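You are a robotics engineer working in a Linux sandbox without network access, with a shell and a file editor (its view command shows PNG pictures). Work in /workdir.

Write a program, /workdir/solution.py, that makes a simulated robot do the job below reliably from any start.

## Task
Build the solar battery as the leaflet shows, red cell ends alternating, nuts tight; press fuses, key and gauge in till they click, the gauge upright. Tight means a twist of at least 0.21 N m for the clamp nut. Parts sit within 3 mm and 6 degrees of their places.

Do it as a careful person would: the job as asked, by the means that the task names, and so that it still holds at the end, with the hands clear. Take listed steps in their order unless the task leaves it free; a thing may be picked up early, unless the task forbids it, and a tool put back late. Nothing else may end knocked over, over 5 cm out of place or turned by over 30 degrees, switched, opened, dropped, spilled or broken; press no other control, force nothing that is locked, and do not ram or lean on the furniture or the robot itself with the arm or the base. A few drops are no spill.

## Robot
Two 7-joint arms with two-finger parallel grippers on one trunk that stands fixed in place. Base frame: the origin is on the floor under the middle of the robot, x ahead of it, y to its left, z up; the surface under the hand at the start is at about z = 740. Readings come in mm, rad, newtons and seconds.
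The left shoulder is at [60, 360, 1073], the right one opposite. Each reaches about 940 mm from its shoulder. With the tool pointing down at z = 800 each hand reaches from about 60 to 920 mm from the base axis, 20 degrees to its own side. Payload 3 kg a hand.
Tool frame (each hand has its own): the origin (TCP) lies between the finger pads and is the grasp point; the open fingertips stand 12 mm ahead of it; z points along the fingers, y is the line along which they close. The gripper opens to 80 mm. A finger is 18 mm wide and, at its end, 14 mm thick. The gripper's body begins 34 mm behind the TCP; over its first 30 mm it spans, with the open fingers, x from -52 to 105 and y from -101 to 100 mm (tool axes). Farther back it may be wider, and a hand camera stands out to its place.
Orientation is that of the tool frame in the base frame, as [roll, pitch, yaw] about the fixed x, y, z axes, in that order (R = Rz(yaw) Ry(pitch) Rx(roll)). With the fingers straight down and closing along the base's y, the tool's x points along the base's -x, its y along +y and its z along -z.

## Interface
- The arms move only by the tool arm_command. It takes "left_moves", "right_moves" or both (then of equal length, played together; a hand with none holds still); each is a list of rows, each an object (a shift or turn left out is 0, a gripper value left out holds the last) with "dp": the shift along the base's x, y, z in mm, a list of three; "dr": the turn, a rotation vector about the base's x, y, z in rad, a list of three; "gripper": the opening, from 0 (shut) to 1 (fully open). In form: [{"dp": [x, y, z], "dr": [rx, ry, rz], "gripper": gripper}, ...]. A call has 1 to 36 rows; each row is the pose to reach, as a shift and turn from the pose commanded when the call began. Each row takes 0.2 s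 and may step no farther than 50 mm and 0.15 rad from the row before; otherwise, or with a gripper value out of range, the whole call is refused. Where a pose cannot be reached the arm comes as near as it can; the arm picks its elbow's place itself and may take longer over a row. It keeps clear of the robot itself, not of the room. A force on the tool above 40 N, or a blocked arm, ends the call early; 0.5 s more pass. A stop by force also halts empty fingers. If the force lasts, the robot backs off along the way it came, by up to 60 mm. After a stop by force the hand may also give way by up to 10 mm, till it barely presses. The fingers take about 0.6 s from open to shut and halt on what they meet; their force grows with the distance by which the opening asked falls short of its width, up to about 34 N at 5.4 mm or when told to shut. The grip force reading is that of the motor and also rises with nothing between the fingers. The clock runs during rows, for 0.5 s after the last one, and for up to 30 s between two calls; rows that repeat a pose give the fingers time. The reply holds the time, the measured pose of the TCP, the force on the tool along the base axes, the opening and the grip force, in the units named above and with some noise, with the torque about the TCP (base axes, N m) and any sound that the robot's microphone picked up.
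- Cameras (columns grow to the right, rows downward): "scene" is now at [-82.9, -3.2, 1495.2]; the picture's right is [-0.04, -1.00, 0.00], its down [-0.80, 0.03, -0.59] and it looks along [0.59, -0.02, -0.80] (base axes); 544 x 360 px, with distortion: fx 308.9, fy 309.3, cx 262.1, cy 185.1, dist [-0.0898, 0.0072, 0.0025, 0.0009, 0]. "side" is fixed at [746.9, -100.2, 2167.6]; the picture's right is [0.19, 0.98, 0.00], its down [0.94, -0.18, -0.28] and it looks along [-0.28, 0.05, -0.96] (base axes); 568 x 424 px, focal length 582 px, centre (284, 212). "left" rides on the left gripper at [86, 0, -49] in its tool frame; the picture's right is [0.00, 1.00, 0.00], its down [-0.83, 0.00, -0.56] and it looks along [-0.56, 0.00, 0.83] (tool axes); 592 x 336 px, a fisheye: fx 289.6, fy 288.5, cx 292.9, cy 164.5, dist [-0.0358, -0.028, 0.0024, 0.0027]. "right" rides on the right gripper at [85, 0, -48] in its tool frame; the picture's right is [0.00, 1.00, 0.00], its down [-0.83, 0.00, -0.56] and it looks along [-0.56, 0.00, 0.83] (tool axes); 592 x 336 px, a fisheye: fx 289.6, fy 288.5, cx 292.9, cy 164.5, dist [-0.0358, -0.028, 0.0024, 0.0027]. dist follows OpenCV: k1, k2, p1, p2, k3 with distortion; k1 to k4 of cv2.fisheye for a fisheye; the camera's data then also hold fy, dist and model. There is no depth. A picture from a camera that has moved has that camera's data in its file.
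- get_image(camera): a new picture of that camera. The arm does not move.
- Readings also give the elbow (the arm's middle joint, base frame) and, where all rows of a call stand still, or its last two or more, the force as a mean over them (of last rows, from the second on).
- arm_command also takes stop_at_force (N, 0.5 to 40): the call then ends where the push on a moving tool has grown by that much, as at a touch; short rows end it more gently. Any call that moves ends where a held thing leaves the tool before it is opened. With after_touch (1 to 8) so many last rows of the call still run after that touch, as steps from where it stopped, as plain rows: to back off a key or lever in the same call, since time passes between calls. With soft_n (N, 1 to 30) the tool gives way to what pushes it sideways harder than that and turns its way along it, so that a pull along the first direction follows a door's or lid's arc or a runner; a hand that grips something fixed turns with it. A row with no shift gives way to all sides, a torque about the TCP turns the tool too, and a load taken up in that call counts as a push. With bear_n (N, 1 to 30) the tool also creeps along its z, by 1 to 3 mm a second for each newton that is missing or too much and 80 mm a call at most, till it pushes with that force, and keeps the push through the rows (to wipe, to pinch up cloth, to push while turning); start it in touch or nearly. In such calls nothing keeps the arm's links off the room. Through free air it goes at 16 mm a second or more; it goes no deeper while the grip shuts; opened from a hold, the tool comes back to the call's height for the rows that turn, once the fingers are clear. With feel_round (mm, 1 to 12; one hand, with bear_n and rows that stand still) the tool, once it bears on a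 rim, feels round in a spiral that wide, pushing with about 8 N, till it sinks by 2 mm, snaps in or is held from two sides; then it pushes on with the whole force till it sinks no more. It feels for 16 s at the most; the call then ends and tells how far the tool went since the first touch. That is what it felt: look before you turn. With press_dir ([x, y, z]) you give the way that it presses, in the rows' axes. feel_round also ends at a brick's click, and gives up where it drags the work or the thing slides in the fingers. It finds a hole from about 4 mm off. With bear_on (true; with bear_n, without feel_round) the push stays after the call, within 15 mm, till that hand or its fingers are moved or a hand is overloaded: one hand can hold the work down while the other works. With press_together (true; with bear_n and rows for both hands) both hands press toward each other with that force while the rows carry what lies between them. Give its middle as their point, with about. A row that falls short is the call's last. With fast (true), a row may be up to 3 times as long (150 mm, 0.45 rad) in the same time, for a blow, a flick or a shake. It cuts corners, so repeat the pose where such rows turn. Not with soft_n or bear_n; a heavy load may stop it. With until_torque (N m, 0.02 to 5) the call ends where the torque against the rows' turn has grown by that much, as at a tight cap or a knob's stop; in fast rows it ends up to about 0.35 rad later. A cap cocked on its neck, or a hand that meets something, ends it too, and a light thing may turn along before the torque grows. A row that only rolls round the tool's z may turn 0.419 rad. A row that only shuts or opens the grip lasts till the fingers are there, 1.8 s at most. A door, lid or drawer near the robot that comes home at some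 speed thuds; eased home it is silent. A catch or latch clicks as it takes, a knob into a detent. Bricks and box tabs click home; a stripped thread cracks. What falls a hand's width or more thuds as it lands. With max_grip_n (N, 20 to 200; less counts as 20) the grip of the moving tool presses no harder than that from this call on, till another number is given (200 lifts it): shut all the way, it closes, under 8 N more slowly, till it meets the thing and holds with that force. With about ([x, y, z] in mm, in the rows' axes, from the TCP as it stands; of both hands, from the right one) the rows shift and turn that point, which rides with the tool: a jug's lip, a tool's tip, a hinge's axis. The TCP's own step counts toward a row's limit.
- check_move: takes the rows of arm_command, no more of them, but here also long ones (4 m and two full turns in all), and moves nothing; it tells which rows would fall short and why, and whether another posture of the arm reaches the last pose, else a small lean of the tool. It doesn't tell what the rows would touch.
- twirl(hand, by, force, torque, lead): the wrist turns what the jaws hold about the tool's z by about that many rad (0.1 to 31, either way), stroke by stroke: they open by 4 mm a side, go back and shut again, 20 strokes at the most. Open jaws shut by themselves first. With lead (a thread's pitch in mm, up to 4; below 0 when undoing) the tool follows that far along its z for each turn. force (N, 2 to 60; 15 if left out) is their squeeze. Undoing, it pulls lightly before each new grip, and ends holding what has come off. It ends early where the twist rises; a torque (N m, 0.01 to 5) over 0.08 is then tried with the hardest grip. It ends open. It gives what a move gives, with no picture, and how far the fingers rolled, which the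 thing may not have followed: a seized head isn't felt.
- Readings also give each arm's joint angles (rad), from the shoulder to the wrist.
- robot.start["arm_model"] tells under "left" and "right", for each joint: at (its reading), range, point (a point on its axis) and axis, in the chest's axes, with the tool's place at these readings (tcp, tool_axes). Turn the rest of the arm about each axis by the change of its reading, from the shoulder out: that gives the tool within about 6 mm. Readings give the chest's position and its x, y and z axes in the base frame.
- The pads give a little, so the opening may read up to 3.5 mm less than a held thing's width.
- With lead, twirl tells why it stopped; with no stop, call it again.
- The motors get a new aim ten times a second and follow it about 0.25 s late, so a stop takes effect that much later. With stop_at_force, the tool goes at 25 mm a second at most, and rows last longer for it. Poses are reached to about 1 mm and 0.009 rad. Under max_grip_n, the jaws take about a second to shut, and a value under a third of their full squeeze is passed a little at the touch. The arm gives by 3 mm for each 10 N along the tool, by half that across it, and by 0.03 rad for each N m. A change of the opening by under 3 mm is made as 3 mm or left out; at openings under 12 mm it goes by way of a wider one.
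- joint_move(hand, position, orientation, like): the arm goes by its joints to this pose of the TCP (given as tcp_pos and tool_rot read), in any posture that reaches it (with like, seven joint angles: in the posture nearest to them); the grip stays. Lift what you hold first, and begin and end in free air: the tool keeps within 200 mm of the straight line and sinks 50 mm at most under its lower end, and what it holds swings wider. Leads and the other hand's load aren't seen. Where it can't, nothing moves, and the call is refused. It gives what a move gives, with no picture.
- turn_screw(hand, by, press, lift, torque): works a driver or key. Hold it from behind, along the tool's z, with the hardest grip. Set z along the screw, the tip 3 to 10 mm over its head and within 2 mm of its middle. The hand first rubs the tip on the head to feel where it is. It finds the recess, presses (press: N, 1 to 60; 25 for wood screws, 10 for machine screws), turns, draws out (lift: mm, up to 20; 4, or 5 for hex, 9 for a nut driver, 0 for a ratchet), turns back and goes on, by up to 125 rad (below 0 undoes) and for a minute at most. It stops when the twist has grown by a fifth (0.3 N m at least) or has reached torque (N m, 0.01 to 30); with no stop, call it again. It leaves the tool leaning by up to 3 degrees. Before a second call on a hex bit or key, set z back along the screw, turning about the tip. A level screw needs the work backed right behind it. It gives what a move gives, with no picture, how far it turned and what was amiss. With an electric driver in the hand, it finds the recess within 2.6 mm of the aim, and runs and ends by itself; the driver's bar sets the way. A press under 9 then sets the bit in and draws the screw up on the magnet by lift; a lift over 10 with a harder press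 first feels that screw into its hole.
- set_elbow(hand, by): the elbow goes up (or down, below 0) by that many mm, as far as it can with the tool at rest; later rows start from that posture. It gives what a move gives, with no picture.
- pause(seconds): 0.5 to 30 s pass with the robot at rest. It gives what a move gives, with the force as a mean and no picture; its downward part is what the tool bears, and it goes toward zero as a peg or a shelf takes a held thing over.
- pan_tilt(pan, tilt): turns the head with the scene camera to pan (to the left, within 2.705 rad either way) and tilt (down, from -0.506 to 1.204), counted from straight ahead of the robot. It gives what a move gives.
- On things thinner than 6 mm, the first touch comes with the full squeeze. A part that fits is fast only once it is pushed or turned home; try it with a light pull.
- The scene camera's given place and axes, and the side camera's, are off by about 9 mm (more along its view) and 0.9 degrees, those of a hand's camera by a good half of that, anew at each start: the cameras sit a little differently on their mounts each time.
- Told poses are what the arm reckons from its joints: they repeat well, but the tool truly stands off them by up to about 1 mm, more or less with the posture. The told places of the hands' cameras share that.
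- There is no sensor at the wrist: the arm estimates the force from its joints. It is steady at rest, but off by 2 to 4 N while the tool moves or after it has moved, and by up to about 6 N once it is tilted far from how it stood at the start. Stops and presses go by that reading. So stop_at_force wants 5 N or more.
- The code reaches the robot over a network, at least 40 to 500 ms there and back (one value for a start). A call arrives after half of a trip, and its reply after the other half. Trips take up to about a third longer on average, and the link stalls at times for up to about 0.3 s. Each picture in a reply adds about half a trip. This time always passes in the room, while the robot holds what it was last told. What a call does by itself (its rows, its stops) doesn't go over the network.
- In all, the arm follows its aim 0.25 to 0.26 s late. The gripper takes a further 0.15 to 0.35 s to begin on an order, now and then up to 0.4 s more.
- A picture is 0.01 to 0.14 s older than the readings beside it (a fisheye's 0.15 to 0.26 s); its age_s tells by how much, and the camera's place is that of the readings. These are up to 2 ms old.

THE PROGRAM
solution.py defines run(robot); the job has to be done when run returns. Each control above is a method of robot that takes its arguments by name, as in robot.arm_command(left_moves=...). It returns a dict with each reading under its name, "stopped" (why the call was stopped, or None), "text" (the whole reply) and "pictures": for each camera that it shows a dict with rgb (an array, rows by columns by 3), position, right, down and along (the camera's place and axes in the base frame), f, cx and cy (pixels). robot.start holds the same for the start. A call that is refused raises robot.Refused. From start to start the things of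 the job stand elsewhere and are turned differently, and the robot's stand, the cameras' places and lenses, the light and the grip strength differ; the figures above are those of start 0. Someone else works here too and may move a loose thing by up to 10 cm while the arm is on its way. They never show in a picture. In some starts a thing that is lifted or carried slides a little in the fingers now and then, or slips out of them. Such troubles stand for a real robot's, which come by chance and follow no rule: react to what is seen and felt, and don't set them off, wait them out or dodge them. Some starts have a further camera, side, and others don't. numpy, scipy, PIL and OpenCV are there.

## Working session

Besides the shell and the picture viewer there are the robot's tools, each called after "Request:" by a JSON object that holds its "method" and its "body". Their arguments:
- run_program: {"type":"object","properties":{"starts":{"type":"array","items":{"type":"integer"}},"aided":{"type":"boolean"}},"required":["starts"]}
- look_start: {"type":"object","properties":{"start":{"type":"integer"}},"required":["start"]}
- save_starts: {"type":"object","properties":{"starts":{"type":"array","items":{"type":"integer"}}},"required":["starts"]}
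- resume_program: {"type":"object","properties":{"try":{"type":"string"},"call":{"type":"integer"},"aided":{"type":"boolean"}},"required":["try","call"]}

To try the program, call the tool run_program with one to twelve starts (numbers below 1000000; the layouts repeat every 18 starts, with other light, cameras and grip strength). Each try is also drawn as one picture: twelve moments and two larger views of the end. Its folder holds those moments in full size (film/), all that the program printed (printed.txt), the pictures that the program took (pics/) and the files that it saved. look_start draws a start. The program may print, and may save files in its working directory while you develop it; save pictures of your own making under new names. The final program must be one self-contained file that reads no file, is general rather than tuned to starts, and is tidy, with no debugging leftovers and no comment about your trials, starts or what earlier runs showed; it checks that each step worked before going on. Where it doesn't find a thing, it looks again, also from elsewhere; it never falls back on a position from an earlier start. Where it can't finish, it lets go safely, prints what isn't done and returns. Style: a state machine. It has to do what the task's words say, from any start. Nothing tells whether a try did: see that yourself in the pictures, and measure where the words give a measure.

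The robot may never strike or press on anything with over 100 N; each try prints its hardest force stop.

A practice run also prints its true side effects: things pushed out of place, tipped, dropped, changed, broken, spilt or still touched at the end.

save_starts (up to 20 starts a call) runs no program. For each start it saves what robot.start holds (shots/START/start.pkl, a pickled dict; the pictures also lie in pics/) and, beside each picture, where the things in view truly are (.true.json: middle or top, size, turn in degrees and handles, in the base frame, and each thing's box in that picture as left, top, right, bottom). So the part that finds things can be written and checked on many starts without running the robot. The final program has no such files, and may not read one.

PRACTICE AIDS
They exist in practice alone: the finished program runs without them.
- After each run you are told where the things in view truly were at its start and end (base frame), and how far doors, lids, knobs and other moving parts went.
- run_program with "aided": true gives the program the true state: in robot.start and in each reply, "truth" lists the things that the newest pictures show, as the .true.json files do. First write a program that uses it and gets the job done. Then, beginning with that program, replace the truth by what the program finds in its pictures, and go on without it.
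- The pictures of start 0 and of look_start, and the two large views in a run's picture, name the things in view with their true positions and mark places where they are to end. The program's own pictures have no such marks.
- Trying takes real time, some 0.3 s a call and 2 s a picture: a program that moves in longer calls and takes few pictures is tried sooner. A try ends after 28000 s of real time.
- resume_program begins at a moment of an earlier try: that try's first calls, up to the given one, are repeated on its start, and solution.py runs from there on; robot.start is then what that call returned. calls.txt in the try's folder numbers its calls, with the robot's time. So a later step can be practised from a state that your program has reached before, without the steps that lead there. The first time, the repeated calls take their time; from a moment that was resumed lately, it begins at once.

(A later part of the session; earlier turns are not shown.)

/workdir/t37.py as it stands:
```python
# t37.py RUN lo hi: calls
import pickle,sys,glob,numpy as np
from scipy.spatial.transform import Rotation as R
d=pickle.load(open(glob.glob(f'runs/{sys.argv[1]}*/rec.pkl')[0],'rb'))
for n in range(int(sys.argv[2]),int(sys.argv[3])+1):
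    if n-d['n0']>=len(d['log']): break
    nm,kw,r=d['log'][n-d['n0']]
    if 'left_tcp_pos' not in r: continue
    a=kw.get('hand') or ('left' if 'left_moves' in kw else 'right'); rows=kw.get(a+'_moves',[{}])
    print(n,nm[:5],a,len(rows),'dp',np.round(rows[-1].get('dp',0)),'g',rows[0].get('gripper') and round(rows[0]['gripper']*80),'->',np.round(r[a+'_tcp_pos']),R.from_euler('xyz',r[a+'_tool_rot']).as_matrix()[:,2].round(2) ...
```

```bash
cd /workdir; cat src/g_finder.py; cat dev.py
```

```text
# ---------------------------------------------------------------- finding things

CHART_STEP = 5.0
CHART_X, CHART_Y = np.arange(150, 1000, CHART_STEP), np.arange(-750, 850, CHART_STEP)
LOOKALIKES = {"red": {"red", "orange"}, "orange": {"red", "orange", "wood", "brass"}, "blue": {"blue"},
              "yellow": {"yellow", "lime", "brass"}, "lime": {"yellow", "lime"}, "black": {"black", "grey", "metal", None}}


class Chart:
    """What a set of views shows on the table beside the known things."""

    def __init__(self, views, things, on_table=None):
        self.views, self.things = views, list(things)
        self.open = [~view.covered(things) for view in views]
        self.on_table = self.table_top() if on_table is None else on_table

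    def greenness(self):
        """For each point of the chart, how much it looks like the table, and how well it is seen."""
        found = self.votes(lattice(CHART_X, CHART_Y, [TABLE_Z]), [COLOURS.index("table")], self.open)
        return [chart.reshape(len(CHART_X), -1) for chart in found]

    def table_top(self):
        """Which points of the chart are on the table and not behind the leaflet."""
        points = lattice(CHART_X, CHART_Y, [TABLE_Z])
        green = points[ndimage.binary_opening(self.greenness()[0] > 0.6, iterations=2).ravel(), :2]
        outline = ConvexHull(green, qhull_options="QJ").equations if len(green) > 3 else np.array([[0, 0, 1.0]])
        on_table = (points[:, :2] @ outline[:, :2].T + outline[:, 2]).max(1) < -3
        for leaflet in (thing for thing in self.things if thing.shape is LEAFLET):
            local = apply(inv(leaflet.T), points)
            on_table &= (local[:, 2] > 0) | (np.abs(local[:, 1]) > LEAFLET.high[1] + 8)
        return on_table

    def clutter(self):
        """Which points of the chart are taken up by things that are too broad for parts."""
        green, weight = self.greenness()
        core = ndimage.distance_transform_edt((green < 0.35) & (weight > 0.5) & self.on_table.reshape(green.shape))
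        return ndimage.binary_dilation(core * CHART_STEP > 40, iterations=12).ravel()

    def votes(self, points, paints, masks):
        """How far the views agree that the points have one of these colours, and the weight of the views at each point."""
        total, weight = np.zeros(len(points)), np.full(len(points), 0.2)
        for view, unexplained in zip(self.views, masks):
            distance = length(points - view.eye)
            near = np.flatnonzero(distance < 520)
            pixels = view.project(points[near])
            index = view.index(pixels)
            share = view.inside(pixels) * unexplained[index] * np.minimum(300 / distance[near], 1.5) ** 2
            total[near] += share * np.max([view.colours[paint][index] for paint in paints], 0) / 255
            weight[near] += share
        return total / weight, weight

    def spots(self, shape, rest, count, masks, levels=TABLE_Z):
        """The places at which the views show most of the shape's colours, if it lies on these levels."""
        lying = apply(resting(shape, rest, np.zeros(3), TABLE_Z), shape.hull)
        extent = np.ptp(lying, axis=0)
        points = lattice(CHART_X, CHART_Y, [max(0.6 * extent[2], extent[2] - 40)]) + np.outer(levels, Z)
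        painted = np.bincount(shape.paint, shape.area, len(COLOURS)) * [colour != "metal" for colour in COLOURS]
        chart = self.votes(points, np.flatnonzero(painted > 0.05 * shape.area.sum()), masks)[0].reshape(len(CHART_X), -1)
        inner, outer = (ndimage.gaussian_filter(chart, size / CHART_STEP).ravel()
                        for size in (0.25 * extent[:2].min(), 0.8 * extent[:2].max()))
        chart = (inner - outer) * self.on_table
        found, least = [], max(0.15, 0.35 * chart.max())
        while len(found) < count and chart.max() > least:
            found.append(points[chart.argmax()])
            chart[length(points - found[-1]) < 6 + 0.6 * extent[:2].max()] = 0
        return found

    def near(self, point):
        return best_views(self.views, point, self.things, 4) or self.views[-4:]

    def standing(self, shape, count):
        """Candidates for things of a shape that stand on the table as they usually do."""
        return [examine(shape, shape.rests[0], at, TABLE_Z, near, self.things)
                for at in self.spots(shape, shape.rests[0], count + (2 if shape.radius > 50 else 4), self.open)
                if (near := best_views(self.views, at, self.things, 4))]

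    def tumbled(self, shape, count):
        """Candidates for things of a shape that lie any way: also on other things, or propped up by them."""
        masks = [~view.covered(self.things, LOOKALIKES.get(shape.colour)) for view in self.views]
        bases = [thing for thing in self.things if thing.shape is not LEAFLET and thing.shape.radius > 1.5 * shape.radius]
        tops, found = level_at(lattice(CHART_X, CHART_Y, [0]), bases), []
        for k, rest in enumerate(shape.rests):
            for at in self.spots(shape, rest, count + 2, masks, tops):
                top = float(level_at(at, self.things))
                levels = {TABLE_Z, top} | ({TABLE_Z + RACK_FLOOR} if shape is INSULATOR and k == 0 and top > TABLE_Z else set())
                for level in levels:
                    found.append(examine(shape, rest, at, level, self.near([*at[:2], top + 10]), self.things))
                    found[-1].quality -= 0.04 * (k > 0)
        found.sort(key=lambda thing: -thing.quality)
        if found and found[min(count, len(found)) - 1].quality < 0.75:
            found += [propped(thing, self.near(thing.middle + 10 * Z), self.things) for thing in found[:count + 5]]
        return found

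    def is_doubtful(self, thing, quality):
        """Whether a known thing is loose and the views bear it out less well than that."""
        others = [other for other in self.things if other is not thing]
        views = best_views(self.views, thing.middle, others, 4)
        return not thing.fixed and judged(thing.shape, thing.T, views, others).quality < quality - 0.1

    def take(self, pool, wanted, least=0.5):
        """Adds the best of the candidates to the known things, as far as they are wanted and there is room for them.

        A known thing has to make room if it seems to have been pushed away.
        """
        wanted = list(wanted)
        for thing in sorted(pool, key=lambda thing: -thing.quality):
            if thing.quality > least and thing.shape in wanted:
                rivals = [other for other in self.things if overlap(thing, other)]
                if all(rival not in pool and self.is_doubtful(rival, thing.quality) for rival in rivals):
                    wanted.remove(thing.shape)
                    self.things = [other for other in self.things if other not in rivals] + [thing]
        self.open = [~view.covered(self.things) for view in self.views]

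    def find(self, wanted):
        self.take([thing for shape, count in Counter(wanted).items() for thing in self.standing(shape, count)], wanted)

    def find_again(self, wanted, guesses):
        """Finds things that may lie any way. guesses are things as they may well be."""
        pool = [settled(guess, self.near(guess.middle + guess.shape.radius * Z), self.things)
                for guess in guesses if guess.shape in wanted]
        self.take(pool + [thing for shape, count in Counter(wanted).items() for thing in self.tumbled(shape, count)], wanted)


def best_views(views, point, things, count):
    """The nearest views that show a point, from different sides."""
    point = np.asarray(point)
    showing = [view for view in views if view.sees(point[None], things)[0] and view.inside(view.project(point), 12)]
    chosen = []
    while showing and len(chosen) < count:
        chosen.append(min(showing, key=lambda view: length(view.eye - point) * (1 + sum(
            0.5 * ramp(angle(view.eye - point, other.eye - point), 0.5, 0) for other in chosen))))
        showing.remove(chosen[-1])
    return chosen


def judged(shape, T, views, things):
    """The thing at this pose, with how well the views bear it out, from 0 to 1."""
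    good, covered = colour_match(shape, T, views, things)
    match, count = edge_match(shape, T, views, things)
    return Thing(shape, T, quality=math.sqrt(good[0] / (covered + 20) * match * count / (count + 6)))


def turns_of(shape, rest, step):
    """The turns about the vertical that give the shape, in this rest, a different look."""
    upright = abs(rest[2, 2]) > 0.99
    if upright and not shape.folds:
        return [0.0]
    return np.arange(0, 2 * PI / (shape.folds if upright else 1) - 1e-6, step)


def examine(shape, rest, at, level, views, things):
    """The shape at the pose near a place that suits the views best, when it lies in this rest."""
    step, radius = float(np.clip(9 / shape.radius, 0.08, PI / 10)), float(np.clip(0.7 * shape.radius, 12, 70))
    rough = sorted(placements(shape, rest, at, level, views, things, radius, turns_of(shape, rest, step)),
                   key=lambda placement: -placement[0])
    rival = next((T for _, T in rough if length(rotvec(T @ inv(rough[0][1]))) > 1), None)
    found = []
    for T in [rough[0][1]] + [rival] * (rival is not None):
        reach = np.arange(-3, 3.1) * max(1.0, radius / 15)
        turns = np.arange(-3, 4) * step / 2 if len(rough) > 1 else [0.0]
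        T = snapped(shape, T, views, things, lattice(reach, reach, [0]), turns)
        found.append(judged(shape, fit(shape, T, views, STANDING, things, (3, 2, 2, 1.5)), views, things))
    return max(found, key=lambda thing: thing.quality)


def settled(guess, views, things):
    """The thing at the pose near a guess, or a little over it, that suits the views best."""
    shifts = lattice(*[np.arange(-4, 4.1, 2)] * 2, np.arange(-2, 13, 2))
    T = snapped(guess.shape, guess.T, views, things, shifts, [0.0])
    thing = judged(guess.shape, fit(guess.shape, T, views, Leeway((3, 3, 3), (0.05, 0.05, 0.1)), things), views, things)
    return replace(thing, fitted=guess.fitted, quality=thing.quality + 0.03)


def propped(rough, views, things):
    """The thing at the pose, tilted any way from a rough one, that suits the views best."""
    shape, T = rough.shape, rough.T
    for turn, axis in itertools.product((0.4, 0.3, 0.2, 0.15, 0.1), (X, Y, Z)):
        shifts = lattice(*[np.arange(-2, 3) * turn * shape.radius / 4] * 3)
        poses = [turned(T, axis * turn * k, apply(T, shape.middle)) for k in (0, -1, 1)]
        matches = [colour_match(shape, P, views, things, shifts) for P in poses]
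        scores = np.array([2 * good - covered for good, covered in matches])
        best, shift = np.unravel_index((scores - 0.01 * abs(scores.max()) * length(shifts)).argmax(), scores.shape)
        T = shifted(poses[best], shifts[shift])
    T = fit(shape, fit(shape, T, views, LOOSE, things), views, LOOSE, things)
    if shape is INSULATOR and T[2, 2] < 0:
        T = turned(T, T[:3, 0] * PI, apply(T, shape.middle))
    if not shape.folds and abs(T[2, 2]) < 0.9:
        T = T @ pose(axes=rot(Z * math.atan2(-T[2, 1], -T[2, 0])))
    thing = judged(shape, T, views, things)
    return replace(thing, quality=thing.quality - 0.07 - 0.05 * max(0, TABLE_Z - 1.5 - foot_of(thing)))


def is_gone(thing, view, others):
    """Whether the view shows the bare table where the thing should be."""
    points, paints = apply(thing.T, thinned(thing.shape.skin, 200)), thinned(thing.shape.paint, 200)
    seen, pixels = view.sees(points, others), view.project(points)
    bare = view.likeness(pixels, COLOURS.index("table")) - view.likeness(pixels, paints)
    return seen.mean() > 0.5 and bare[seen].mean() > 0.7


def juts_out(thing, view, others):
    """How much of a seam round the thing shows its colour, where the view should show nothing of that colour."""
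    shape = thing.shape
    seam = apply(thing.T, shape.middle + 1.25 * (thinned(shape.hull, 600) - shape.middle))
    pixels = view.project(seam[view.sees(seam, others)])
    pixels = pixels[~view.covered([thing, *others], LOOKALIKES[shape.colour])[view.index(pixels)]]
    return view.likeness(pixels, COLOURS.index(shape.colour)).sum() / (len(pixels) + 20)


def in_fingers(part, tool, view):
    """A held part's pose: between the pads as before, unless the view shows that it has slid down or rolled."""
    shape, closing = part.shape, tool[:3, 1]
    firm = fit(shape, part.T, [view], Leeway((0.3, 1, 0.05), (0.002, 0.002, 0.002), tool[:3, :3]), (), (5, 3, 2, 1.5, 1.5))
    fall = unit(closing * closing[2] - Z)
    shifts = np.outer(np.arange(2, 12.1), fall)
    poses = [turned(firm, closing * turn, tool[:3, 3]) for turn in (0, -0.03, 0.03, -0.06, 0.06)]
    scores = np.array([ridge_match(shape, T, [view], (), shifts) for T in poses])
    turn, shift = np.unravel_index(scores.argmax(), scores.shape)
    leeway = Leeway((0.3, 1, 2), (0.002, 0.02, 0.002), np.array([np.cross(closing, fall), closing, fall]).T)
    slid = fit(shape, shifted(poses[turn], shifts[shift]), [view], leeway, (), (3, 2, 1.5, 1.5))
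    drop = pose_error(shape, slid, firm)[:3] @ fall
    gain = judged(shape, slid, [view], ()).quality - judged(shape, firm, [view], ()).quality
    T = slid if drop > 2 and gain > 0.15 else firm
    rolled = dial_upward(T, [view], ()) if shape is GAUGE and part.upright else T
    note("in hand", getattr(view, "n", 0), pose_error(shape, inv(tool) @ T, inv(tool) @ part.T)[:3].round(1), "roll", np.degrees(length(rotvec(rolled @ inv(T)))), judged(shape, firm, [view], ()).quality, gain, "SLID" * bool(drop > 2 and gain > 0.15))
    return rolled if 0.04 < length(rotvec(rolled @ inv(T))) < 0.45 else T


def overlap(a, b):
    """Whether two things can't both be where they seem to be."""
    in_slot = a.shape is INSULATOR and b.shape in (RACK, CASE) and abs(a.T[2, 1]) < 0.3
    if in_slot or a.fitted and (b.fitted or b.shape is CASE):
        return False
    thinnest = np.min([thing.shape.high - thing.shape.low for thing in (a, b)])
    return things_gap(a, b) < (-6 if b.shape is CASE else -3) or length(a.middle - b.middle) < thinnest / 2 + 6


def find_leaflet(views, case):
    """The leaflet, which leans back behind the case."""
    T = resting(LEAFLET, LEAFLET.rests[0], apply(case.T, [245, 0, 0]), TABLE_Z)
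    views = sorted(views, key=lambda view: -view.sees(apply(T, LEAFLET.skin[::9])).sum())[:8]
    for step in (20, 8):
        shifts = lattice([0], np.arange(-6, 7) * step, [0])
        T = shifted(T, shifts[colour_match(LEAFLET, T, views, [case], shifts)[0].argmax()])
        T = snapped(LEAFLET, T, views, [case], lattice(*[np.arange(-7, 8) * 3] * 2, [0]), np.arange(-4, 5) * step / 500)
    return judged(LEAFLET, fit(LEAFLET, T, views, STANDING, [case]), views, [case])


def dial_ink(x, y):
    """How much red, green and blue the print takes from the gauge's dial: ticks, needle and lettering."""
    radius, bearing = np.hypot(x + 2.4, y), np.arctan2(y, x + 2.4)
    ticks = sum(ramp(radius * np.abs(bearing - tick), 1.8, 0) for tick in np.linspace(-PI / 3, PI / 3, 9))
    ticks, red = ticks * band(radius, 9.6, 11.2, 12.8, 14.4), bearing > 0.65
    black = (ramp(radius * np.abs(wrap(bearing - PI / 3)), 1.8, 0) * ramp(radius, 11, 9.4)
             + 0.5 * band(x, -10.3, -8.8, -7, -5.5) * ramp(np.abs(y), 7.6, 6.1))
    return black[..., None] + ticks[..., None] * np.where(red[..., None], [-0.5, 1.5, 1.5], [1.3, 0.2, 1.1])


def dial_upward(T, views, things):
    """The gauge's pose turned so that x points up its dial: to the middle of the scale, away from the lettering."""
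    turns = np.radians(np.arange(360))
    bearing, radius = np.meshgrid(turns, np.arange(2, 14, 0.5), indexing="ij")
    face = np.stack([radius * np.cos(bearing), radius * np.sin(bearing), np.full(radius.shape, GAUGE.high[2])], -1)
    ink, score = np.fft.rfft(dial_ink(face[..., 0], face[..., 1]), axis=0).conj(), np.zeros(len(turns))
    for view in views:
        seen = view.sees(apply(T, face.reshape(-1, 3)), things).reshape(radius.shape)
        if seen.mean() > 0.6:
            matches, eye = [], apply(inv(T), view.eye) - GAUGE.high * Z
            for shift in lattice(*[np.arange(-1.2, 1.3, 0.4)] * 2, [0]):
                colours = view.sample(view.project(apply(T, face + shift)))
                dark = 1 - colours / np.percentile(colours[seen], 80, axis=0)
                dark = (dark - dark[seen].mean(0)) * (seen * radius)[..., None]
                matches.append(np.fft.irfft(np.sum(ink * np.fft.rfft(dark, axis=0), (1, 2))))
            score += np.max(matches, 0) * eye[2] ** 2 / length(eye) ** 3
    return T @ pose(axes=rot(Z * turns[score.argmax()]))


def head_found(T, views, things):
    """The cell's pose turned end for end, or about its length, if its red and black caps are seen that way."""
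    poses = [turned(T, T[:3, :3] @ turn, apply(T, Z * 51)) for turn in (0 * X, PI * X, PI * Y, PI * Z)]
    shifts = np.outer(np.arange(-2, 3), T[:3, 2])
    matches = [colour_match(CELL_HEAD, P, views, things, shifts, 600) for P in poses]
    return poses[np.argmax([2 * good.max() - covered + 15 * (P is poses[0]) for P, (good, covered) in zip(poses, matches)])]


def oriented(thing, views, things):
    """The thing's pose, with the turns settled that its outline leaves open."""
    if thing.shape is GAUGE and thing.upright:
        return dial_upward(thing.T, views, things)
    return head_found(thing.T, views, things) if thing.shape is CELL else thing.T
import glob,pickle,sys,time
_src=''.join(open(f).read() for f in sorted(glob.glob('/workdir/src/*.py')))
open('/workdir/tmp/_all.py','w').write(_src)
exec(compile(_src,'/workdir/tmp/_all.py','exec'))
from geo import mosaic,lab,grid
np.set_printoptions(precision=2,suppress=True,linewidth=170)
def draw(view,things,scale=2,others=(),crop=None,flip=True):
    im=cv2.resize(np.clip(view.image,0,255).astype(np.uint8),None,fx=scale,fy=scale,interpolation=cv2.INTER_CUBIC)
    allp=[]
    for t in things:
        P=apply(t.T,t.shape.contours(apply(inv(t.T),view.eye))[0])
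        P=P[view.sees(P+0.5*unit(view.eye-P),[o for o in list(things)+list(others) if o is not t])]
        uv=(view.project(P)+0.5)*scale-0.5; allp.append(uv)
        for u,v in uv: cv2.circle(im,(int(round(u*4)),int(round(v*4))),3,(255,0,255),-1,cv2.LINE_AA,2)
    if crop is not None:
        c=((view.project(np.array(crop[0],float))+0.5)*scale).astype(int); r=crop[1]
        im=cv2.getRectSubPix(im,(2*r,2*r),(float(c[0]),float(c[1])))
    return np.ascontiguousarray(im[::-1,::-1]) if flip and view.fisheye else im
PAL=np.array([(0,90,0),(255,0,0),(255,130,0),(255,255,0),(160,255,60),(0,80,255),(190,140,100),(90,0,110),(128,128,128),(255,255,255),(0,255,255),(0,255,255)])
def classes(view):
    c=view.colours[:10]; return (PAL[c.argmax(0)]*(c.max(0)[...,None]/255)).astype(np.uint8)
def tool_of(reply,name):
    return pose(reply[name+'_tcp_pos'],Rotation.from_euler('xyz',reply[name+'_tool_rot']).as_matrix()),reply[name+'_grip_width']
def load_views(run):
    """-> start, lenses, list of (camera, View, call no)"""
    L=pickle.load(open(f'runs/{run}/rec.pkl','rb'))
    lenses={k:Lens() for k in ('left','right','scene','side')}; hands={}; out=[]
    for n,(name,kw,r) in enumerate(L):
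        for a in ('left','right'):
            if a+'_tcp_pos' in r: hands[a]=tool_of(r,a)
        for cam,p in (r.get('pictures') or {}).items():
            out.append((cam,View(p,lenses[cam],list(hands.values())),n))
    return L[0][2],lenses,out
def truth(k):
    seen={}
    for f in glob.glob(f'shots/{k}/pics/*.true.json'):
        for t in __import__('json').load(open(f))['things']: seen[(t['name'],tuple(t['centre']))]=t
    return list(seen.values())
import os
SURVEYS={k:f'006_start{k}' for k in (0,1,2)}|{k:f'008_start{k}' for k in (3,4,5,6,8,11,14,16)}
def survey(k):
    s,lenses,V=load_views(SURVEYS[k]); f=f'tmp/cal{k}.pkl'
    if not os.path.exists(f):
        d={}
        for cam in ('right','left'):
            case=calibrate_on_case(lenses[cam],[v for c,v,n in V if c==cam and n>0][-7:]); d[cam]=(lenses[cam].mount,case.T)
        pickle.dump(d,open(f,'wb'))
    d=pickle.load(open(f,'rb'))
    for cam in d: lenses[cam].mount=d[cam][0]
    views=[v for c,v,n in V if c in d and n>0]
    T=d['right'][1].copy(); T[2,3]=TABLE_Z
    return s,V,views,Thing(CASE,fit(CASE,T,views,STANDING,reaches=(3,2,1.5)))
ALL=[FULL_RACK,CASE,BLOCK,RACK,LEAFLET,KEY,GAUGE,INSULATOR,CELL,LINK,PRESSURE_PLATE,NUT,*FUSES.values(),*TERMINALS.values()]
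BYNAME={s.name:s for s in ALL}
def saved(k): return [Thing(BYNAME[n],T,quality=q) for n,T,q in pickle.load(open(f'tmp/things{k}.pkl','rb'))]
class Run:
    """a recorded try: view(n) and the things as the program believed them at that call"""
    def __init__(s,name):
        s.dir=glob.glob(f'/workdir/runs/{name}*')[0]; d=pickle.load(open(s.dir+'/rec.pkl','rb')); s.log=d['log']; s.n0=d['n0']; s.snaps=d['snaps']; s.ev={e[0]:e for e in d['events']}
        s.pics={}
        for f in glob.glob(s.dir+'/pics/*.json'):
            if 'true' not in f: s.pics.setdefault(tuple(__import__('json').load(open(f))['position']),[]).append(f[:-5]+'.png')
    def picture(s,n,cam):
        p=dict(s.log[n-s.n0][2]['pictures'][cam]); fs=s.pics[tuple(p['position'])]
        f=[f for f in fs if os.path.basename(f) in (f'{n:03d}_{cam}.png',f'{n-s.n0:03d}_{cam}.png')] or fs
        p['rgb']=np.ascontiguousarray(cv2.imread(f[0])[...,::-1]); return p
    def view(s,n):
        _,cam,th,hands,mount,greens=s.ev[n]; L=Lens(); L.mount=mount; L.greens=list(greens)
        return View(dict(s.picture(n,cam),**({'position':apply(s.tool(n),CAMERA_PLACE)} if int(os.path.basename(s.dir)[:3])>15 else {})),L,hands)
    def things(s,n): return [Thing(BYNAME[k],T) for k,T in s.ev[n][2] if k in BYNAME]
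    def tool(s,n): return s.ev[n][3][s.ev[n][1]=='left'][0]
CAM=pose(CAMERA_PLACE,np.array([[0,1,0],[-math.cos(CAMERA_PITCH),0,-math.sin(CAMERA_PITCH)],CAMERA_AXIS]).T)
class Plain:
    """a try without a record: views from its saved pictures"""
    def __init__(s,name):
        import json
        s.dir=glob.glob(f'/workdir/runs/{name}*')[0]; s.L={'left':Lens(),'right':Lens()}; s.files={}
        for f in glob.glob(s.dir+'/pics/*t.json'):
            n,cam=os.path.basename(f)[:-5].split('_')
            if cam in s.L and int(n): s.files[int(n)]=(cam,f)
        s.ns=sorted(s.files)
    def view(s,n,opening=80):
        import json
        cam,f=s.files[n]; p=json.load(open(f)); p['rgb']=np.ascontiguousarray(cv2.imread(f[:-5]+'.png')[...,::-1])
        tool=View(p,Lens()).told@inv(CAM); v=View(p,s.L[cam],[(tool,opening)]); v.n,v.cam,v.tool=n,cam,tool; return v
    def calibrate(s):
        first=next(k for k,n in enumerate(s.ns) if s.files[n][0]=='left')
        left=list(itertools.takewhile(lambda n:s.files[n][0]=='left',s.ns[first:first+10]))
        s.own={'right':[s.view(n) for n in s.ns[:first]],'left':[s.view(n) for n in left]}
        s.cases={c:calibrate_on_case(s.L[c],s.own[c][-7:]) for c in s.own}
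        T=s.cases['left'].copy(); T[2,3]=TABLE_Z; s.views=s.own['right']+s.own['left']
        s.case=Thing(CASE,fit(CASE,T,s.views,STANDING,reaches=(3,2,1.5)))
def resurvey(R):
    """the things of a Plain try as its survey finds them"""
    f=f'tmp/sv_{os.path.basename(R.dir)}.pkl'
    R.calibrate()
    j=Job.__new__(Job); j.steps=leaflet_steps(); j.step=j.steps[0]; j.lost=[]; j.arms=[]; j.case=R.case
    if os.path.exists(f):
        th,j.on_table=pickle.load(open(f,'rb')); j.things=[Thing(BYNAME[k],T) for k,T in th]; j.case=j.things[0]; return j
    chart=Chart(R.views,[R.case,find_leaflet(R.views,R.case)])
    chart.find([PRESSURE_PLATE, FULL_RACK, BLOCK] + [CELL] * 4)
    chart.find([LINK] * 3 + [GAUGE, KEY, NUT, NUT, *FUSES.values()])
    chart.find(list(TERMINALS.values()))
    j.things,j.on_table=chart.things,chart.on_table&~chart.clutter()
    for thing in list(j.things):
        if thing.shape is FULL_RACK:
            thing.shape = RACK; j.things += [Thing(INSULATOR, thing.T @ pose([0, y, RACK_FLOOR])) for y in RACK_Y]
    j.discover(R.views)
    pickle.dump(([(t.shape.name,t.T) for t in j.things],j.on_table),open(f,'wb')); return j
```

```bash
cd /workdir; python3 t37.py 025_start92 604 650 | cut -c1-200; ls runs/025_start92/pics | sed -n '150,200p' | grep png | head -30
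```

```text
604 arm_c right 6 dp [  0.   0. 110.] g None -> [370. -42. 864.] [-0. -0. -1.] 53.6 [-1.  0. -0.] 
605 arm_c right 10 dp [200.  -8. 121.] g None -> [570. -51. 986.] [-0.  0. -1.] 53.6 [ 0. -3. -0.] 
607 arm_c right 4 dp [  0.  -0. -52.] g None -> [570. -51. 934.] [-0.  0. -1.] 53.6 [-2. -1. -0.] 
609 arm_c right 2 dp [  0.  -1. -12.] g None -> [571. -52. 922.] [ 0.01 -0.   -1.  ] 53.6 [-1. -1.  0.] 
610 arm_c right 22 dp [ -1.  -0. -41.] g None -> [571. -51. 904.] [ 0.01  0.01 -1.  ] 53.6 [ 0.  1. -0.] stopped in row 12 (right hand): the forc
611 arm_c right 6 dp [0. 0. 0.] g None -> [571. -51. 904.] [-0.    0.01 -1.  ] 53.6 [-3. -2. 11.] 
612 arm_c right 2 dp [0. 0. 3.] g None -> [571. -51. 904.] [ 0.    0.01 -1.  ] 53.6 [1. 1. 4.] 
613 arm_c right 3 dp [0. 0. 0.] g 72 -> [571. -51. 904.] [-0.    0.01 -1.  ] 71.6 [-1. -1.  1.] 
615 arm_c right 5 dp [ 0.  0. 75.] g None -> [570. -52. 976.] [-0.  0. -1.] 71.6 [0. 0. 1.] 
617 arm_c right 24 dp [-30.  40.  54.] g None -> [ 541.  -12. 1030.] [-0.04  0.14 -0.99] 71.6 [-1. -2.  1.] 
619 arm_c right 12 dp [-29. -38.  -1.] g None -> [ 512.  -50. 1030.] [-0.15 -0.   -0.99] 71.6 [-1. -1.  1.] 
621 arm_c right 2 dp [0. 0. 0.] g None -> [ 512.  -50. 1030.] [-0.15 -0.   -0.99] 71.6 [-1. -2.  1.] 
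622 joint right 1 dp 0 g None -> [ 512.  -50. 1029.] [-0.15 -0.   -0.99] 71.6 [ 0. -1. -1.] 
623 arm_c right 12 dp [ 29. -38.   0.] g None -> [ 541.  -88. 1030.] [-0.04 -0.14 -0.99] 71.6 [-3.  1.  2.] 
625 arm_c right 14 dp [-121. -482.   50.] g None -> [ 420. -570. 1080.] [ 0. -0. -1.] 71.6 [ 1. -2. -0.] 
626 arm_c left 25 dp [ -53. -921. -212.] g 48 -> [ 366. -201.  867.] [-0. -0. -1.] 47.9 [-0.  0.  1.] 
628 arm_c left 3 dp [  0.   0. -71.] g None -> [ 367. -200.  797.] [-0.    0.01 -1.  ] 47.9 [ 1. -0.  1.] 
630 arm_c left 2 dp [ 0. -0. -8.] g None -> [ 367. -200.  789.] [-0.    0.01 -1.  ] 47.9 [-1. -2.  2.] 
631 arm_c left 9 dp [ -0.  -0. -32.] g None -> [ 367. -200.  757.] [-0.    0.01 -1.  ] 47.9 [-2.  0.  1.] 
633 arm_c left 3 dp [0. 0. 0.] g 0.0 -> [ 367. -200.  757.] [-0.    0.01 -1.  ] 29.1 [-2.  0.  1.] 
635 arm_c left 6 dp [  0.   0. 110.] g None -> [ 366. -200.  867.] [-0.    0.01 -1.  ] 29.1 [ 0. -0. -0.] 
636 arm_c left 13 dp [203. 261. 123.] g None -> [570.  61. 990.] [-0.  0. -1.] 29.1 [-1.  1.  0.] 
638 arm_c left 4 dp [  0.  -1. -52.] g None -> [570.  59. 938.] [-0.  0. -1.] 29.1 [ 0. -0. -1.] 
640 arm_c left 2 dp [  1.   0. -12.] g None -> [571.  59. 932.] [ 0.   -0.01 -1.  ] 29.1 [-3.  1. 15.] 
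641 arm_c left 20 dp [ -1.   1. -36.] g None -> [571.  59. 932.] [-0.   -0.01 -1.  ] 29.1 [-0. -1.  2.] stopped in row 4 (left hand): the force 
642 arm_c left 3 dp [0. 0. 0.] g None -> [568.  58. 920.] [ 0.01 -0.01 -1.  ] 29.1 [0. 1. 2.] stopped in row 3 (left hand): it sank an
643 arm_c left 2 dp [0. 0. 0.] g None -> [568.  58. 920.] [ 0.01 -0.01 -1.  ] 29.1 [-0.  1.  2.] 
644 arm_c left 5 dp [ 0.  0. 70.] g None -> [568.  58. 989.] [ 0.01 -0.01 -1.  ] 29.1 [-1. -1. -0.] 
645 arm_c left 11 dp [ -47.  141. -162.] g None -> [520. 199. 827.] [-0.  0. -1.] 29.1 [-0.  0. -1.] 
647 arm_c left 3 dp [ -0.  -0. -40.] g None -> [520. 199. 788.] [-0.  0. -1.] 29.1 [ 0. -0. -0.] 
648 arm_c left 7 dp [ -0.   0. -23.] g None -> [520. 199. 766.] [-0.  0. -1.] 29.1 [-1.  1. -0.] 
649 arm_c left 11 dp [ -0.  -0. -14.] g None -> [520. 200. 758.] [-0.  0. -1.] 29.1 [-1. -0.  0.] stopped in row 7 (left hand): the force 
650 arm_c left 3 dp [0. 0. 0.] g 48 -> [520. 200. 758.] [-0.  0. -1.] 47.9 [-1.  0. -1.] 
227_left.png
229_left.png
232_left.png
235_left.png
238_left.png
240_right.png
242_right.png
246_right.png
250_right.png
255_right.png
258_right.png
266_right.png
268_right.png
273_right.png
275_right.png
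278_right.png
280_right.png
283_right.png
285_left.png
288_left.png
291_left.png
295_left.png
298_left.png
300_left.png
309_left.png
311_left.png
```

```bash
cd /workdir; cat src/i_plan.py; cat build.py; cat devrun.py
```

```text
# ---------------------------------------------------------------- the leaflet's steps, and how to hold each part

@dataclass(eq=False)
class Step:
    """A part's place in the case's frame. entry is the height over that place at which it meets its rim or post."""
    shape: Shape
    place: np.ndarray
    entry: float
    ending: str = "rest"
    part: Thing = None
    troubles: int = 0
    bumps: int = 0
    plans: int = 0
    setbacks: Counter = field(default_factory=Counter)

    def twins(self):
        """The turns about the upright that leave the step done."""
        count = 1 if self.shape is GAUGE else self.shape.folds or 12
        return [pose(axes=rot(Z * 2 * PI * k / count)) for k in range(count)]


def leaflet_steps():
    washer = FLOOR + WASHER_TOP
    return [
        *[Step(FUSES[colour], pose([SOCKET_X, y, DECK - 12]), 12, "click") for colour, y in FUSE_Y.items()],
        Step(KEY, pose([SOCKET_X, KEY_Y, DECK - 16]), 16, "click"),
        Step(GAUGE, pose([SOCKET_X, GAUGE_Y, DECK - 14]), 14, "click"),
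        *[Step(INSULATOR, pose([0, y, FLOOR]), 40 - FLOOR) for y in SLOT_Y],
        *[Step(CELL, pose([0, y, FLOOR], rot(Z * PI * k)), 40 - FLOOR) for k, y in enumerate(POCKET_Y)],
        *[Step(LINK, pose([POST_X * (-1) ** k, y, washer]), 10) for k, y in enumerate(SLOT_Y)],
        Step(TERMINALS["red"], pose([-POST_X, POCKET_Y[0], washer]), 10),
        Step(TERMINALS["black"], pose([-POST_X, POCKET_Y[3], washer]), 10),
        Step(PRESSURE_PLATE, pose([0, 0, SHOULDER]), ROD_TOP - SHOULDER),
        *[Step(NUT, pose([0, y, SHOULDER + 12]), ROD_TOP - SHOULDER - 12, "screw") for y in ROD_Y]]


@dataclass
class Hold:
    arm: Arm
    grip: Grip
    cost: float


@dataclass
class Plan:
    """The holds through which a part goes on its way to the target, and its pose as it passes from hand to hand."""
    part: Thing
    holds: list
    target: np.ndarray
    meeting: np.ndarray = None

    @property
    def cost(self):
        return sum(hold.cost for hold in self.holds) + HANDOVER_COST * (len(self.holds) - 1)


LEAST_PLAY, HANDOVER_COST, SETBACK_COST, HANDOVER_Z, HOVER = 2.5, 12.0, 8.0, 1075.0, 110.0


class Planner:
    """Chooses the arms and grips for taking a part to a target. things are all that stands about, but for the part.

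    setbacks counts how often each grip has failed. caution is the extra room that the hand needs where it lifts the part.
    """

    def __init__(self, arms, things, setbacks, caution=0.0):
        self.arms, self.things, self.setbacks, self.caution, self.known = arms, things, setbacks, caution, {}

    def crowding(self, T, width, spare=0.0):
        """The cost of letting the hand down to a pose; infinite if it doesn't fit."""
        key = (*np.round(T[:3].ravel(), 2) + 0.0, width)
            room = FAR if T[2, 2] < -0.8 else -FAR
            for up in (0, 60):
                if room >= 0:
                    room = min(room, clearance(shifted(T, Z * up), width + 2 * LEAST_PLAY, self.things))
            self.known[key] = room
        return max(0.0, 6 - self.known[key]) ** 2 / 5 if self.known[key] >= spare else math.inf

    def reaches(self, arm, T):
        """Whether the arm gets down to a pose from over it."""
        key = (*np.round(T[:3].ravel(), 2) + 0.0, arm)
            rise = max(HOVER, CRUISE_Z + 30 - T[2, 3])
            course = arm.course(*arm.ready, shifted(T, Z * rise)) if stretch(arm, T) < 12 else None
            joints = arm.follow(course[1], [shifted(T, Z * rise / 2), T]) if course else None
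            self.known[key] = joints is not None and wrist_clearance(arm, joints, self.things) >= 0

    def holds(self, T, grips, spare=0.0):
        """The holds that have room at a part in this pose, the cheapest first."""
        options = [(self.crowding(T @ grip.T, grip.width, spare), grip) for grip in grips]
        return sorted((Hold(arm, grip, cost + grip.cost / 2 + SETBACK_COST * self.setbacks[grip] + stretch(arm, T @ grip.T))
                       for cost, grip in options if cost < math.inf for arm in self.arms), key=lambda hold: hold.cost)

    def lifts(self, part, most):
        """The holds in reach that lift the part: first its own grips, then rough ones."""
        for rough in (False, True):
            holds = self.holds(part.T, pinches(part) if rough else part.shape.grips, self.caution)
            holds = (hold for hold in holds if not rough or clearance(part.T @ hold.grip.T, hold.grip.width + 8, [part]) >= 0)
            yield list(itertools.islice((hold for hold in holds if self.reaches(hold.arm, part.T @ hold.grip.T)), most))

    def ease(self, part):
        """2 if one of its own grips lifts the part, 1 if only a rough one does, else 0."""
        return next((2 - k for k, lifts in enumerate(self.lifts(part, 1)) if lifts), 0)

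    def plan(self, part, targets):
        """The cheapest plan that is in reach, or None."""
        lifts, plans = self.holds(part.T, part.shape.grips, self.caution), []
        for target in targets:
            for first, last in itertools.product(lifts, self.holds(target, part.shape.grips)):
                if first.arm is last.arm and first.grip is last.grip:
                    plans.append(Plan(part, [replace(first, cost=first.cost + last.cost)], target))
                elif first.arm is not last.arm and abs(first.grip.approach @ last.grip.approach) < 0.1:
                    plans.append(Plan(part, [first, last], target))
        return next(filter(self.works, sorted(plans, key=lambda plan: plan.cost)), None)

    def works(self, plan):
        """Tells whether the arms can follow the plan, and fills in where they meet."""
        first, last = plan.holds[0], plan.holds[-1]
        if not (self.reaches(first.arm, plan.part.T @ first.grip.T) and self.reaches(last.arm, plan.target @ last.grip.T)):
            return False
        plan.meeting = self.meeting(first, last) if first is not last and can_pass(first.grip, last.grip) else None
        return first is last or plan.meeting is not None

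    def meeting(self, giver, taker):
        """A pose of the part in which the giver holds it from the side and the taker comes from above, or None."""
        hanging = pose(axes=taker.grip.hanging)
        side = hanging @ giver.grip.T
        for x, bearing in itertools.product((430, 500, 370), (1.2, 0.8, 1.57, 0.4)):
            turn = -giver.arm.side * bearing - math.atan2(side[1, 2], side[0, 2])
            T = pose([x, 0, HANDOVER_Z - side[2, 3]], rot(Z * turn)) @ hanging
            if giver.arm.course(*giver.arm.ready, T @ giver.grip.T) and self.reaches(taker.arm, T @ taker.grip.T):
                return T
        return None

    def shift(self, part, lifts, target):
        """The cheapest plan by which one of these holds takes the part to the target, or None."""
        holds = [replace(hold, cost=hold.cost + stretch(hold.arm, target @ hold.grip.T) + crowding) for hold in lifts
                 if (crowding := self.crowding(shifted(target, 2 * Z) @ hold.grip.T, hold.grip.width)) < math.inf]
        return next(filter(self.works, (Plan(part, [hold], target) for hold in sorted(holds, key=lambda hold: hold.cost))), None)

    def aside(self, part, on_table, wanted=lambda T: True):
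        """A plan that takes the part to an open place on the table that is wanted there, or None."""
        for lifts in filter(None, self.lifts(part, 16)):
            plans = filter(None, (self.shift(part, lifts, T) for T in open_places(part, self.things, on_table)))
            if plan := next((plan for plan in itertools.islice(plans, 32) if wanted(plan.target)), None):
                return plan
        return None

    def turning(self, part, on_table):
        """A plan that lays a part that is upside down on its side, or sets one on its side upright; None if there is none."""
        rest = next(rest for rest in part.shape.rests if (abs(rest[2, 2]) < 0.5 if part.upside_down else rest[2, 2] > 0.9))
        return self.plan(part, open_places(Thing(part.shape, pose(part.T[:3, 3], rest)), self.things, on_table, 8))

    def unload(self, arm, on_table, skip):
        """A plan that sets what the arm holds down on an open place, not on the first so many if there are more."""
        hanging = Thing(arm.held.shape, pose(arm.held.T[:3, 3], arm.grip.hanging))
        places = (T for T in open_places(hanging, self.things, on_table)
                  if self.crowding(T @ inv(arm.in_hand), arm.grip.width) < math.inf and self.reaches(arm, T @ inv(arm.in_hand)))
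        if not (places := list(itertools.islice(places, skip + 1))):
            raise Trouble(f"there is no room to put the {arm.held.shape.name} down")
        return Plan(arm.held, [Hold(arm, arm.grip, 0)], places[-1])


@cache
def can_pass(first, second):
    """Whether a second hand can come down on a part that a first one holds, and the first one draw back."""
    ways = itertools.chain(
        ((first.T, first.width, shifted(second.T, -second.approach * up), second.width + 8) for up in (0, 15, 35)),
        ((first.T @ pose(-Z * back), first.width + 8, second.T, second.width) for back in (0, 15, 35)))
    return all(hands_clearance(*way) >= 0 for way in ways)


def pinches(part):
    """Rough grips across a part's outline, whichever way it lies, where it doesn't taper between the pads.

    They come from above, and on a part that lies aslant also from halfway to its slant.
    """
    axes = part.T[:3, :3].T * np.sign(part.T[2, :3])[:, None]
    slant, found = swing(Z, axes[axes[:, 2].argmax()]), []
    tilts = [0 * slant] + [slant / 2] * int(length(slant) > 0.15)
    for tilt, turn, offset in itertools.product(tilts, np.arange(12) * PI / 12, (0, -4, 4)):
        frame = pose(part.middle, rot(tilt) @ rot(Z * turn))
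        to_part, points = inv(part.T) @ frame, apply(inv(frame) @ part.T, part.shape.hull)
        _, side, height = points[np.abs(points[:, 0] - offset) < 10].T
        for level in np.arange(max(height.min() + 1.5, height.max() - 34), height.max() - 4, 5):
            spanned, on_pads = side[height > level - 1], side[(height > level + 2.5) & (height < level + 18)]
            if len(on_pads) and (width := np.ptp(spanned)) < min(FULL_OPENING - 4, np.ptp(on_pads) + 2):
                tips = apply(to_part, [offset, spanned.min() + width / 2, level])
                cost = width / 2 + abs(offset) + 2 * (level - height.min())
                found += [replace(grip, rough=True)
                          for grip in grips(tips, to_part[:3, 1], -to_part[:3, 2], width, (0.2, 0.4, 0.6), cost)]
    return found


def stretch(arm, T):
    """The cost of a tool pose for an arm: far out, close to a shoulder, over on the other side, or with the wrist wound."""
    out, across = T[:2, 3] - 200 * T[:2, 2] - arm.pivots[0, :2] * [[1, 1], [1, -1]]
    wound = abs(wrap(yaw_and_tilt(T)[0] - math.atan2(out[1], out[0]) + 0.75 * arm.side))
    beyond = [(340 - length(out)) / 35, (340 - length(across)) / 20, (-arm.side * T[1, 3] - 150) / 80, wound - 1.6]
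    return ((length(out) - 520) / 170) ** 2 + np.sum(np.maximum(beyond, 0) ** 2)


def open_places(part, things, on_table, count=120):
    """Poses on the table for the part, lying as it does now: the roomiest and nearest first."""
    grid = lattice(CHART_X, CHART_Y, [TABLE_Z])
    room = ndimage.distance_transform_edt(on_table.reshape(len(CHART_X), -1)).ravel() * CHART_STEP - 10
    for thing in things:
        outline = cKDTree(apply(thing.T, thinned(thing.shape.hull, 1500))[:, :2])
        keep_off = 60 if thing.shape is CASE else 30 * (top_of(thing) > TABLE_Z + 45)
        room = np.minimum(room, outline.query(grid[:, :2], distance_upper_bound=160)[0] - keep_off)
    room = room.reshape(len(CHART_X), -1)
    spots, places = lattice(np.arange(260, 760, 20), np.arange(-600, 700, 20)), []
    effort = length(spots - part.middle[:2]) / 30 + length(spots - [450, 0]) / 25
    for turn in np.arange(-3, 5) * PI / 4 - wrap(4 * heading(part.T)) / 4 * part.upright:
        T = resting(part.shape, rot(Z * turn) @ part.T[:3, :3], np.zeros(3), TABLE_Z)
        cells = (spots[:, None] + apply(T, thinned(part.shape.hull, 80))[:, :2] - grid[0, :2]) / CHART_STEP
        least = ndimage.map_coordinates(room, np.moveaxis(cells, -1, 0), order=1).min(1)
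        merit = np.where(least > 8, np.minimum(least, 45) - effort - abs(turn), -np.inf)
        while merit.max() > -np.inf:
            places.append((merit.max(), shifted(T, [*spots[merit.argmax()], 0])))
            merit[length(spots - spots[merit.argmax()]) < 70] = -np.inf
    return [T for _, T in sorted(places, key=lambda place: -place[0])[:count]]


def next_plan(arms, things, step, case, on_table, caution):
    """The plan for the step, or else one that moves a part aside to make it possible; None if neither."""
    loose = [thing for thing in things if thing.shape.grips and not thing.fitted]
    targets = [case.T @ step.place @ twin for twin in step.twins()]

    def planner(*without, more=()):
        return Planner(arms, [thing for thing in things if thing not in without] + list(more), step.setbacks, caution)

    def freeing(part, blockers, wanted=lambda T: True):
        """Moves the part aside, or else the nearest of the things that may be in its way."""
        plan = planner(part).aside(part, on_table, wanted)
        near = sorted((thing for thing in blockers if thing is not part),
                      key=lambda thing: things_gap(thing, part) + length(thing.middle - part.middle))
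        if not plan and not planner(part).ease(part):
            for k, blocker in enumerate(near[:4]):
                if planner(part, *near[:k + 1]).ease(part):
                    return freeing(blocker, near)
        return plan

    ghost = Thing(step.shape, targets[0])
    on_place = [thing for thing in loose
                if any(things_gap(thing, Thing(step.shape, shifted(ghost.T, Z * up))) < 0 for up in (0, 10, 20, 40))]
    if on_place and max(on_place, key=top_of).shape is not step.shape:
        return freeing(max(on_place, key=top_of), loose)
    for later in loose:
        if later.shape is not step.shape and length(later.middle - ghost.middle) < later.shape.radius + 170:
            ease = planner(*loose, more=[ghost]).ease(later)
            if ease < 2 and ease < planner(*loose).ease(later) and (plan := freeing(later, loose)):
                return plan

    def onward(own, part):
        """A hand-over gives a quarter turn, and a gauge has to show its dial before it is taken to its place."""
        if part.upside_down or (part.shape is GAUGE and not part.upright):
            return own.turning(part, on_table)
        return own.plan(part, targets)

    parts = [max(on_place, key=top_of)] if on_place else [thing for thing in loose if thing.shape is step.shape]
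    plans = [plan for part in parts if (plan := onward(planner(part), part))]
    if plans:
        return min(plans, key=lambda plan: plan.cost)
    for part in parts:
        own = planner(part)
        if plan := freeing(part, loose, lambda T: onward(own, Thing(part.shape, T))):
            return plan
    near = sorted((thing for thing in loose if length(thing.middle - ghost.middle) < 170), key=top_of, reverse=True)
    if any(onward(planner(part, *near), part) for part in parts):
        for blocker in near:
            if plan := freeing(blocker, loose, lambda T: length((T - ghost.T)[:2, 3]) > 190):
                return plan
    return next(filter(None, (freeing(part, loose) for part in parts)), None)
"""build.py [dev] [snap=RUN:CALL] [stop=N] [extra.py]"""
import glob,sys,pickle,base64,zlib
src=''.join(open(f).read() for f in sorted(glob.glob('/workdir/src/*.py')))
if 'dev' not in sys.argv: src=__import__('re').sub(r'(?m)^ *note\(.*\)\n','',src)
for a in sys.argv[1:]:
    if a=='dev': src+=open('/workdir/devrun.py').read()
    elif a.startswith('snap='):
        run,n=a[5:].split(':'); d=pickle.load(open(glob.glob(f'/workdir/runs/{run}*/rec.pkl')[0],'rb'))['snaps'][int(n)]
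        src+='\nSNAP=%r\n'%base64.b64encode(zlib.compress(pickle.dumps(d))).decode()
    elif a.startswith('stop='): src+='\nSTOP_AFTER=%s\n'%a[5:]
    else: src+=open(a).read()
open('/workdir/solution.py','w').write(src)
compile(src,'solution.py','exec')

# ================= development only =================
import sys, pickle as _pk, time as _tm, traceback as _tb, base64 as _b64, zlib as _zl
np.set_printoptions(precision=2,suppress=True,linewidth=170)
SNAP=None; STOP_AFTER=99; OFFLINE=False
_ALL=[FULL_RACK,CASE,BLOCK,RACK,LEAFLET,KEY,GAUGE,INSULATOR,CELL,LINK,PRESSURE_PLATE,NUT,*FUSES.values(),*TERMINALS.values()]
_print=print; _lines=[]
def print(*a,**k):
    if ': in place' in str(a[0]): return
    if sys.exc_info()[0] and issubclass(sys.exc_info()[0],(ArithmeticError,LookupError,ValueError)): _lines.append('    BUG '+_tb.format_exc()[-900:]); _lines.append('BUG')
    _lines.append(' '.join(str(x) for x in a))
    if OFFLINE: _print(*a,**k)
def note(*a): print('   ',*[round(x,2) if isinstance(x,float) else x for x in a])
class Recorder:
    def __init__(s,robot,start=None,n=0):
        s._r=robot; s.start=dict(start or {},**robot.start); s.Refused=robot.Refused; s.n=s.n0=n; s.log=[('start',{},s.strip(s.start))]; s.snaps={}; s.events=[]
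    def strip(s,r): return {k:({c:{a:b for a,b in p.items() if a!='rgb'} for c,p in v.items()} if k=='pictures' else v) for k,v in r.items()}
    def __getattr__(s,name):
        if name.startswith('_'): raise AttributeError(name)
        f=getattr(s._r,name)
        def call(**kw):
            s.n+=1
            r=f(**kw); s.log.append((name,kw,s.strip(r)))
            t=' | '.join(l for l in r.get('text','').split('\n') if l and not l.startswith(('time_s','left_','right_','chest','head pan','left joints','right joints','taken')))
            for a,b in (('the force on the tool changed by as much as was asked',''),('; the commanded pose now lies on the row\'s line, as far along as the tool got',''),('; the commanded pose is now the measured one',''),('tool went since the first touch','went')): t=t.replace(a,b)
            t=__import__("re").sub(r"stops so far: \d+, the hardest at \d+ N( \| )?","",t)
            if t and not t.endswith('hand): '): print(f'      [{s.n}] {name}:',t[:300])
            return r
        return call
    def dump(s):
        if not OFFLINE: _pk.dump(dict(log=s.log,snaps=s.snaps,n0=s.n0,events=s.events),open('rec.pkl','wb'))
def snapshot(j):
    ix=lambda t:None if t is None or t not in j.things else j.things.index(t)
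    return dict(n=j.robot.n,start={k:v for k,v in j.robot.start.items() if k!='pictures'},things=[(t.shape.name,t.T.copy(),t.fitted) for t in j.things],
      steps=[(ix(s.part),s.troubles) for s in j.steps],lost=[(t.shape.name,t.T.copy()) for t in j.lost],on_table=np.packbits(j.on_table),
      arms=[dict(mount=a.lens.mount,greens=list(a.lens.greens),ready=a.ready,T=a.T,joints=a.joints,opening=a.opening) for a in j.arms])
def restore(j,d):
    by={s.name:s for s in _ALL}
    j.things=[Thing(by[n],T,f) for n,T,f in d['things']]; j.case=j.things[0]; j.on_table=np.unpackbits(d['on_table'])[:len(CHART_X)*len(CHART_Y)]>0
    j.lost=[Thing(by[n],T) for n,T in d.get('lost',())]
    for s,(i,t) in zip(j.steps,d['steps']): s.part=None if i is None else j.things[i]; s.troubles=t
    for a,e in zip(j.arms,d['arms']):
        a.lens.mount=e['mount']; a.lens.greens=list(e['greens'])
        for k in ('ready','T','joints','opening'): setattr(a,k,e[k])
def _wrap(name):
    f=getattr(Job,name)
    def g(j):
        if name=='choose':
            j.robot.snaps[j.robot.n]=snapshot(j)
            if sum(s.part is not None for s in j.steps)>=STOP_AFTER: print('STOP at call',j.robot.n); return None
        n=j.robot.n; r=f(j)
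        if name=='choose' and j.plan and r==j.approach:
            p=j.plan; gd=lambda g:f"w{g.width:.0f} p{g.T[:3,3].round(0)} z{g.T[:3,2].round(2)}"+' rough'*g.rough
            print(f'@{n} {p.part.shape.name} at {p.part.middle.round(0)} {p.holds[0].arm.name} '+' > '.join(gd(h.grip) for h in p.holds)+f' to {p.target[:3,3].round(0)} yaw {yaw_and_tilt(p.target@p.holds[-1].grip.T)[0]:.1f} cpu {_tm.process_time():.0f}')
        return r
    g.__name__=name; setattr(Job,name,g)
_wrap('choose')
_look=Mover.look
def _dev_look(j,arm):
    v=_look(j,arm); v.n=j.robot.n
    j.robot.events.append((v.n,arm.name,[(t.shape.name,t.T.copy()) for t in j.things],[(a.T,a.opening) for a in j.arms],arm.lens.mount.copy(),list(arm.lens.greens)))
    return v
Mover.look=_dev_look
_sight=Job.sighted
def _dev_sight(j,part,leeway,*a):
    T=part.T; ok=_sight(j,part,leeway,*a)
    e=pose_error(part.shape,part.T,T)
    note('sight',j.views[-1].n,e[:3].round(1),np.degrees(e[3:]).round(1),judged(part.shape,part.T,j.views[-2:],j.around(part)).quality,'' if ok else 'NOT')
    return ok
Job.sighted=_dev_sight
_disc=Job.discover
def _dev_disc(j,views):
    old=list(j.things); _disc(j,views)
    for t in j.things:
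        if t not in old: note('FOUND',t.shape.name,t.middle.round(0),'up',t.T[2,:3].round(2),t.quality)
    if j.missing(): note('MISSING',[s.name for s in j.missing()])
Job.discover=_dev_disc
def run(robot):
    d=SNAP and _pk.loads(_zl.decompress(_b64.b64decode(SNAP)))
    robot=Recorder(robot,d and d['start'],d['n'] if d else 0)
    try:
        job=Job(robot)
        if d: restore(job,d)
        job.run(job.choose if d else job.find_case)
    except Exception: print(_tb.format_exc()[-1500:])
    finally:
        robot.dump(); print('calls',robot.n,'cpu',round(_tm.process_time()),'done',sum(s.part is not None for s in job.steps),'troubles',[(s.shape.name,s.troubles) for s in job.steps if s.troubles])
        if not OFFLINE: open('log.txt','w').write('\n'.join(_lines)+'\n'); _print('\n'.join([l for l in _lines if l[0] not in ' @'][-8:]))
```

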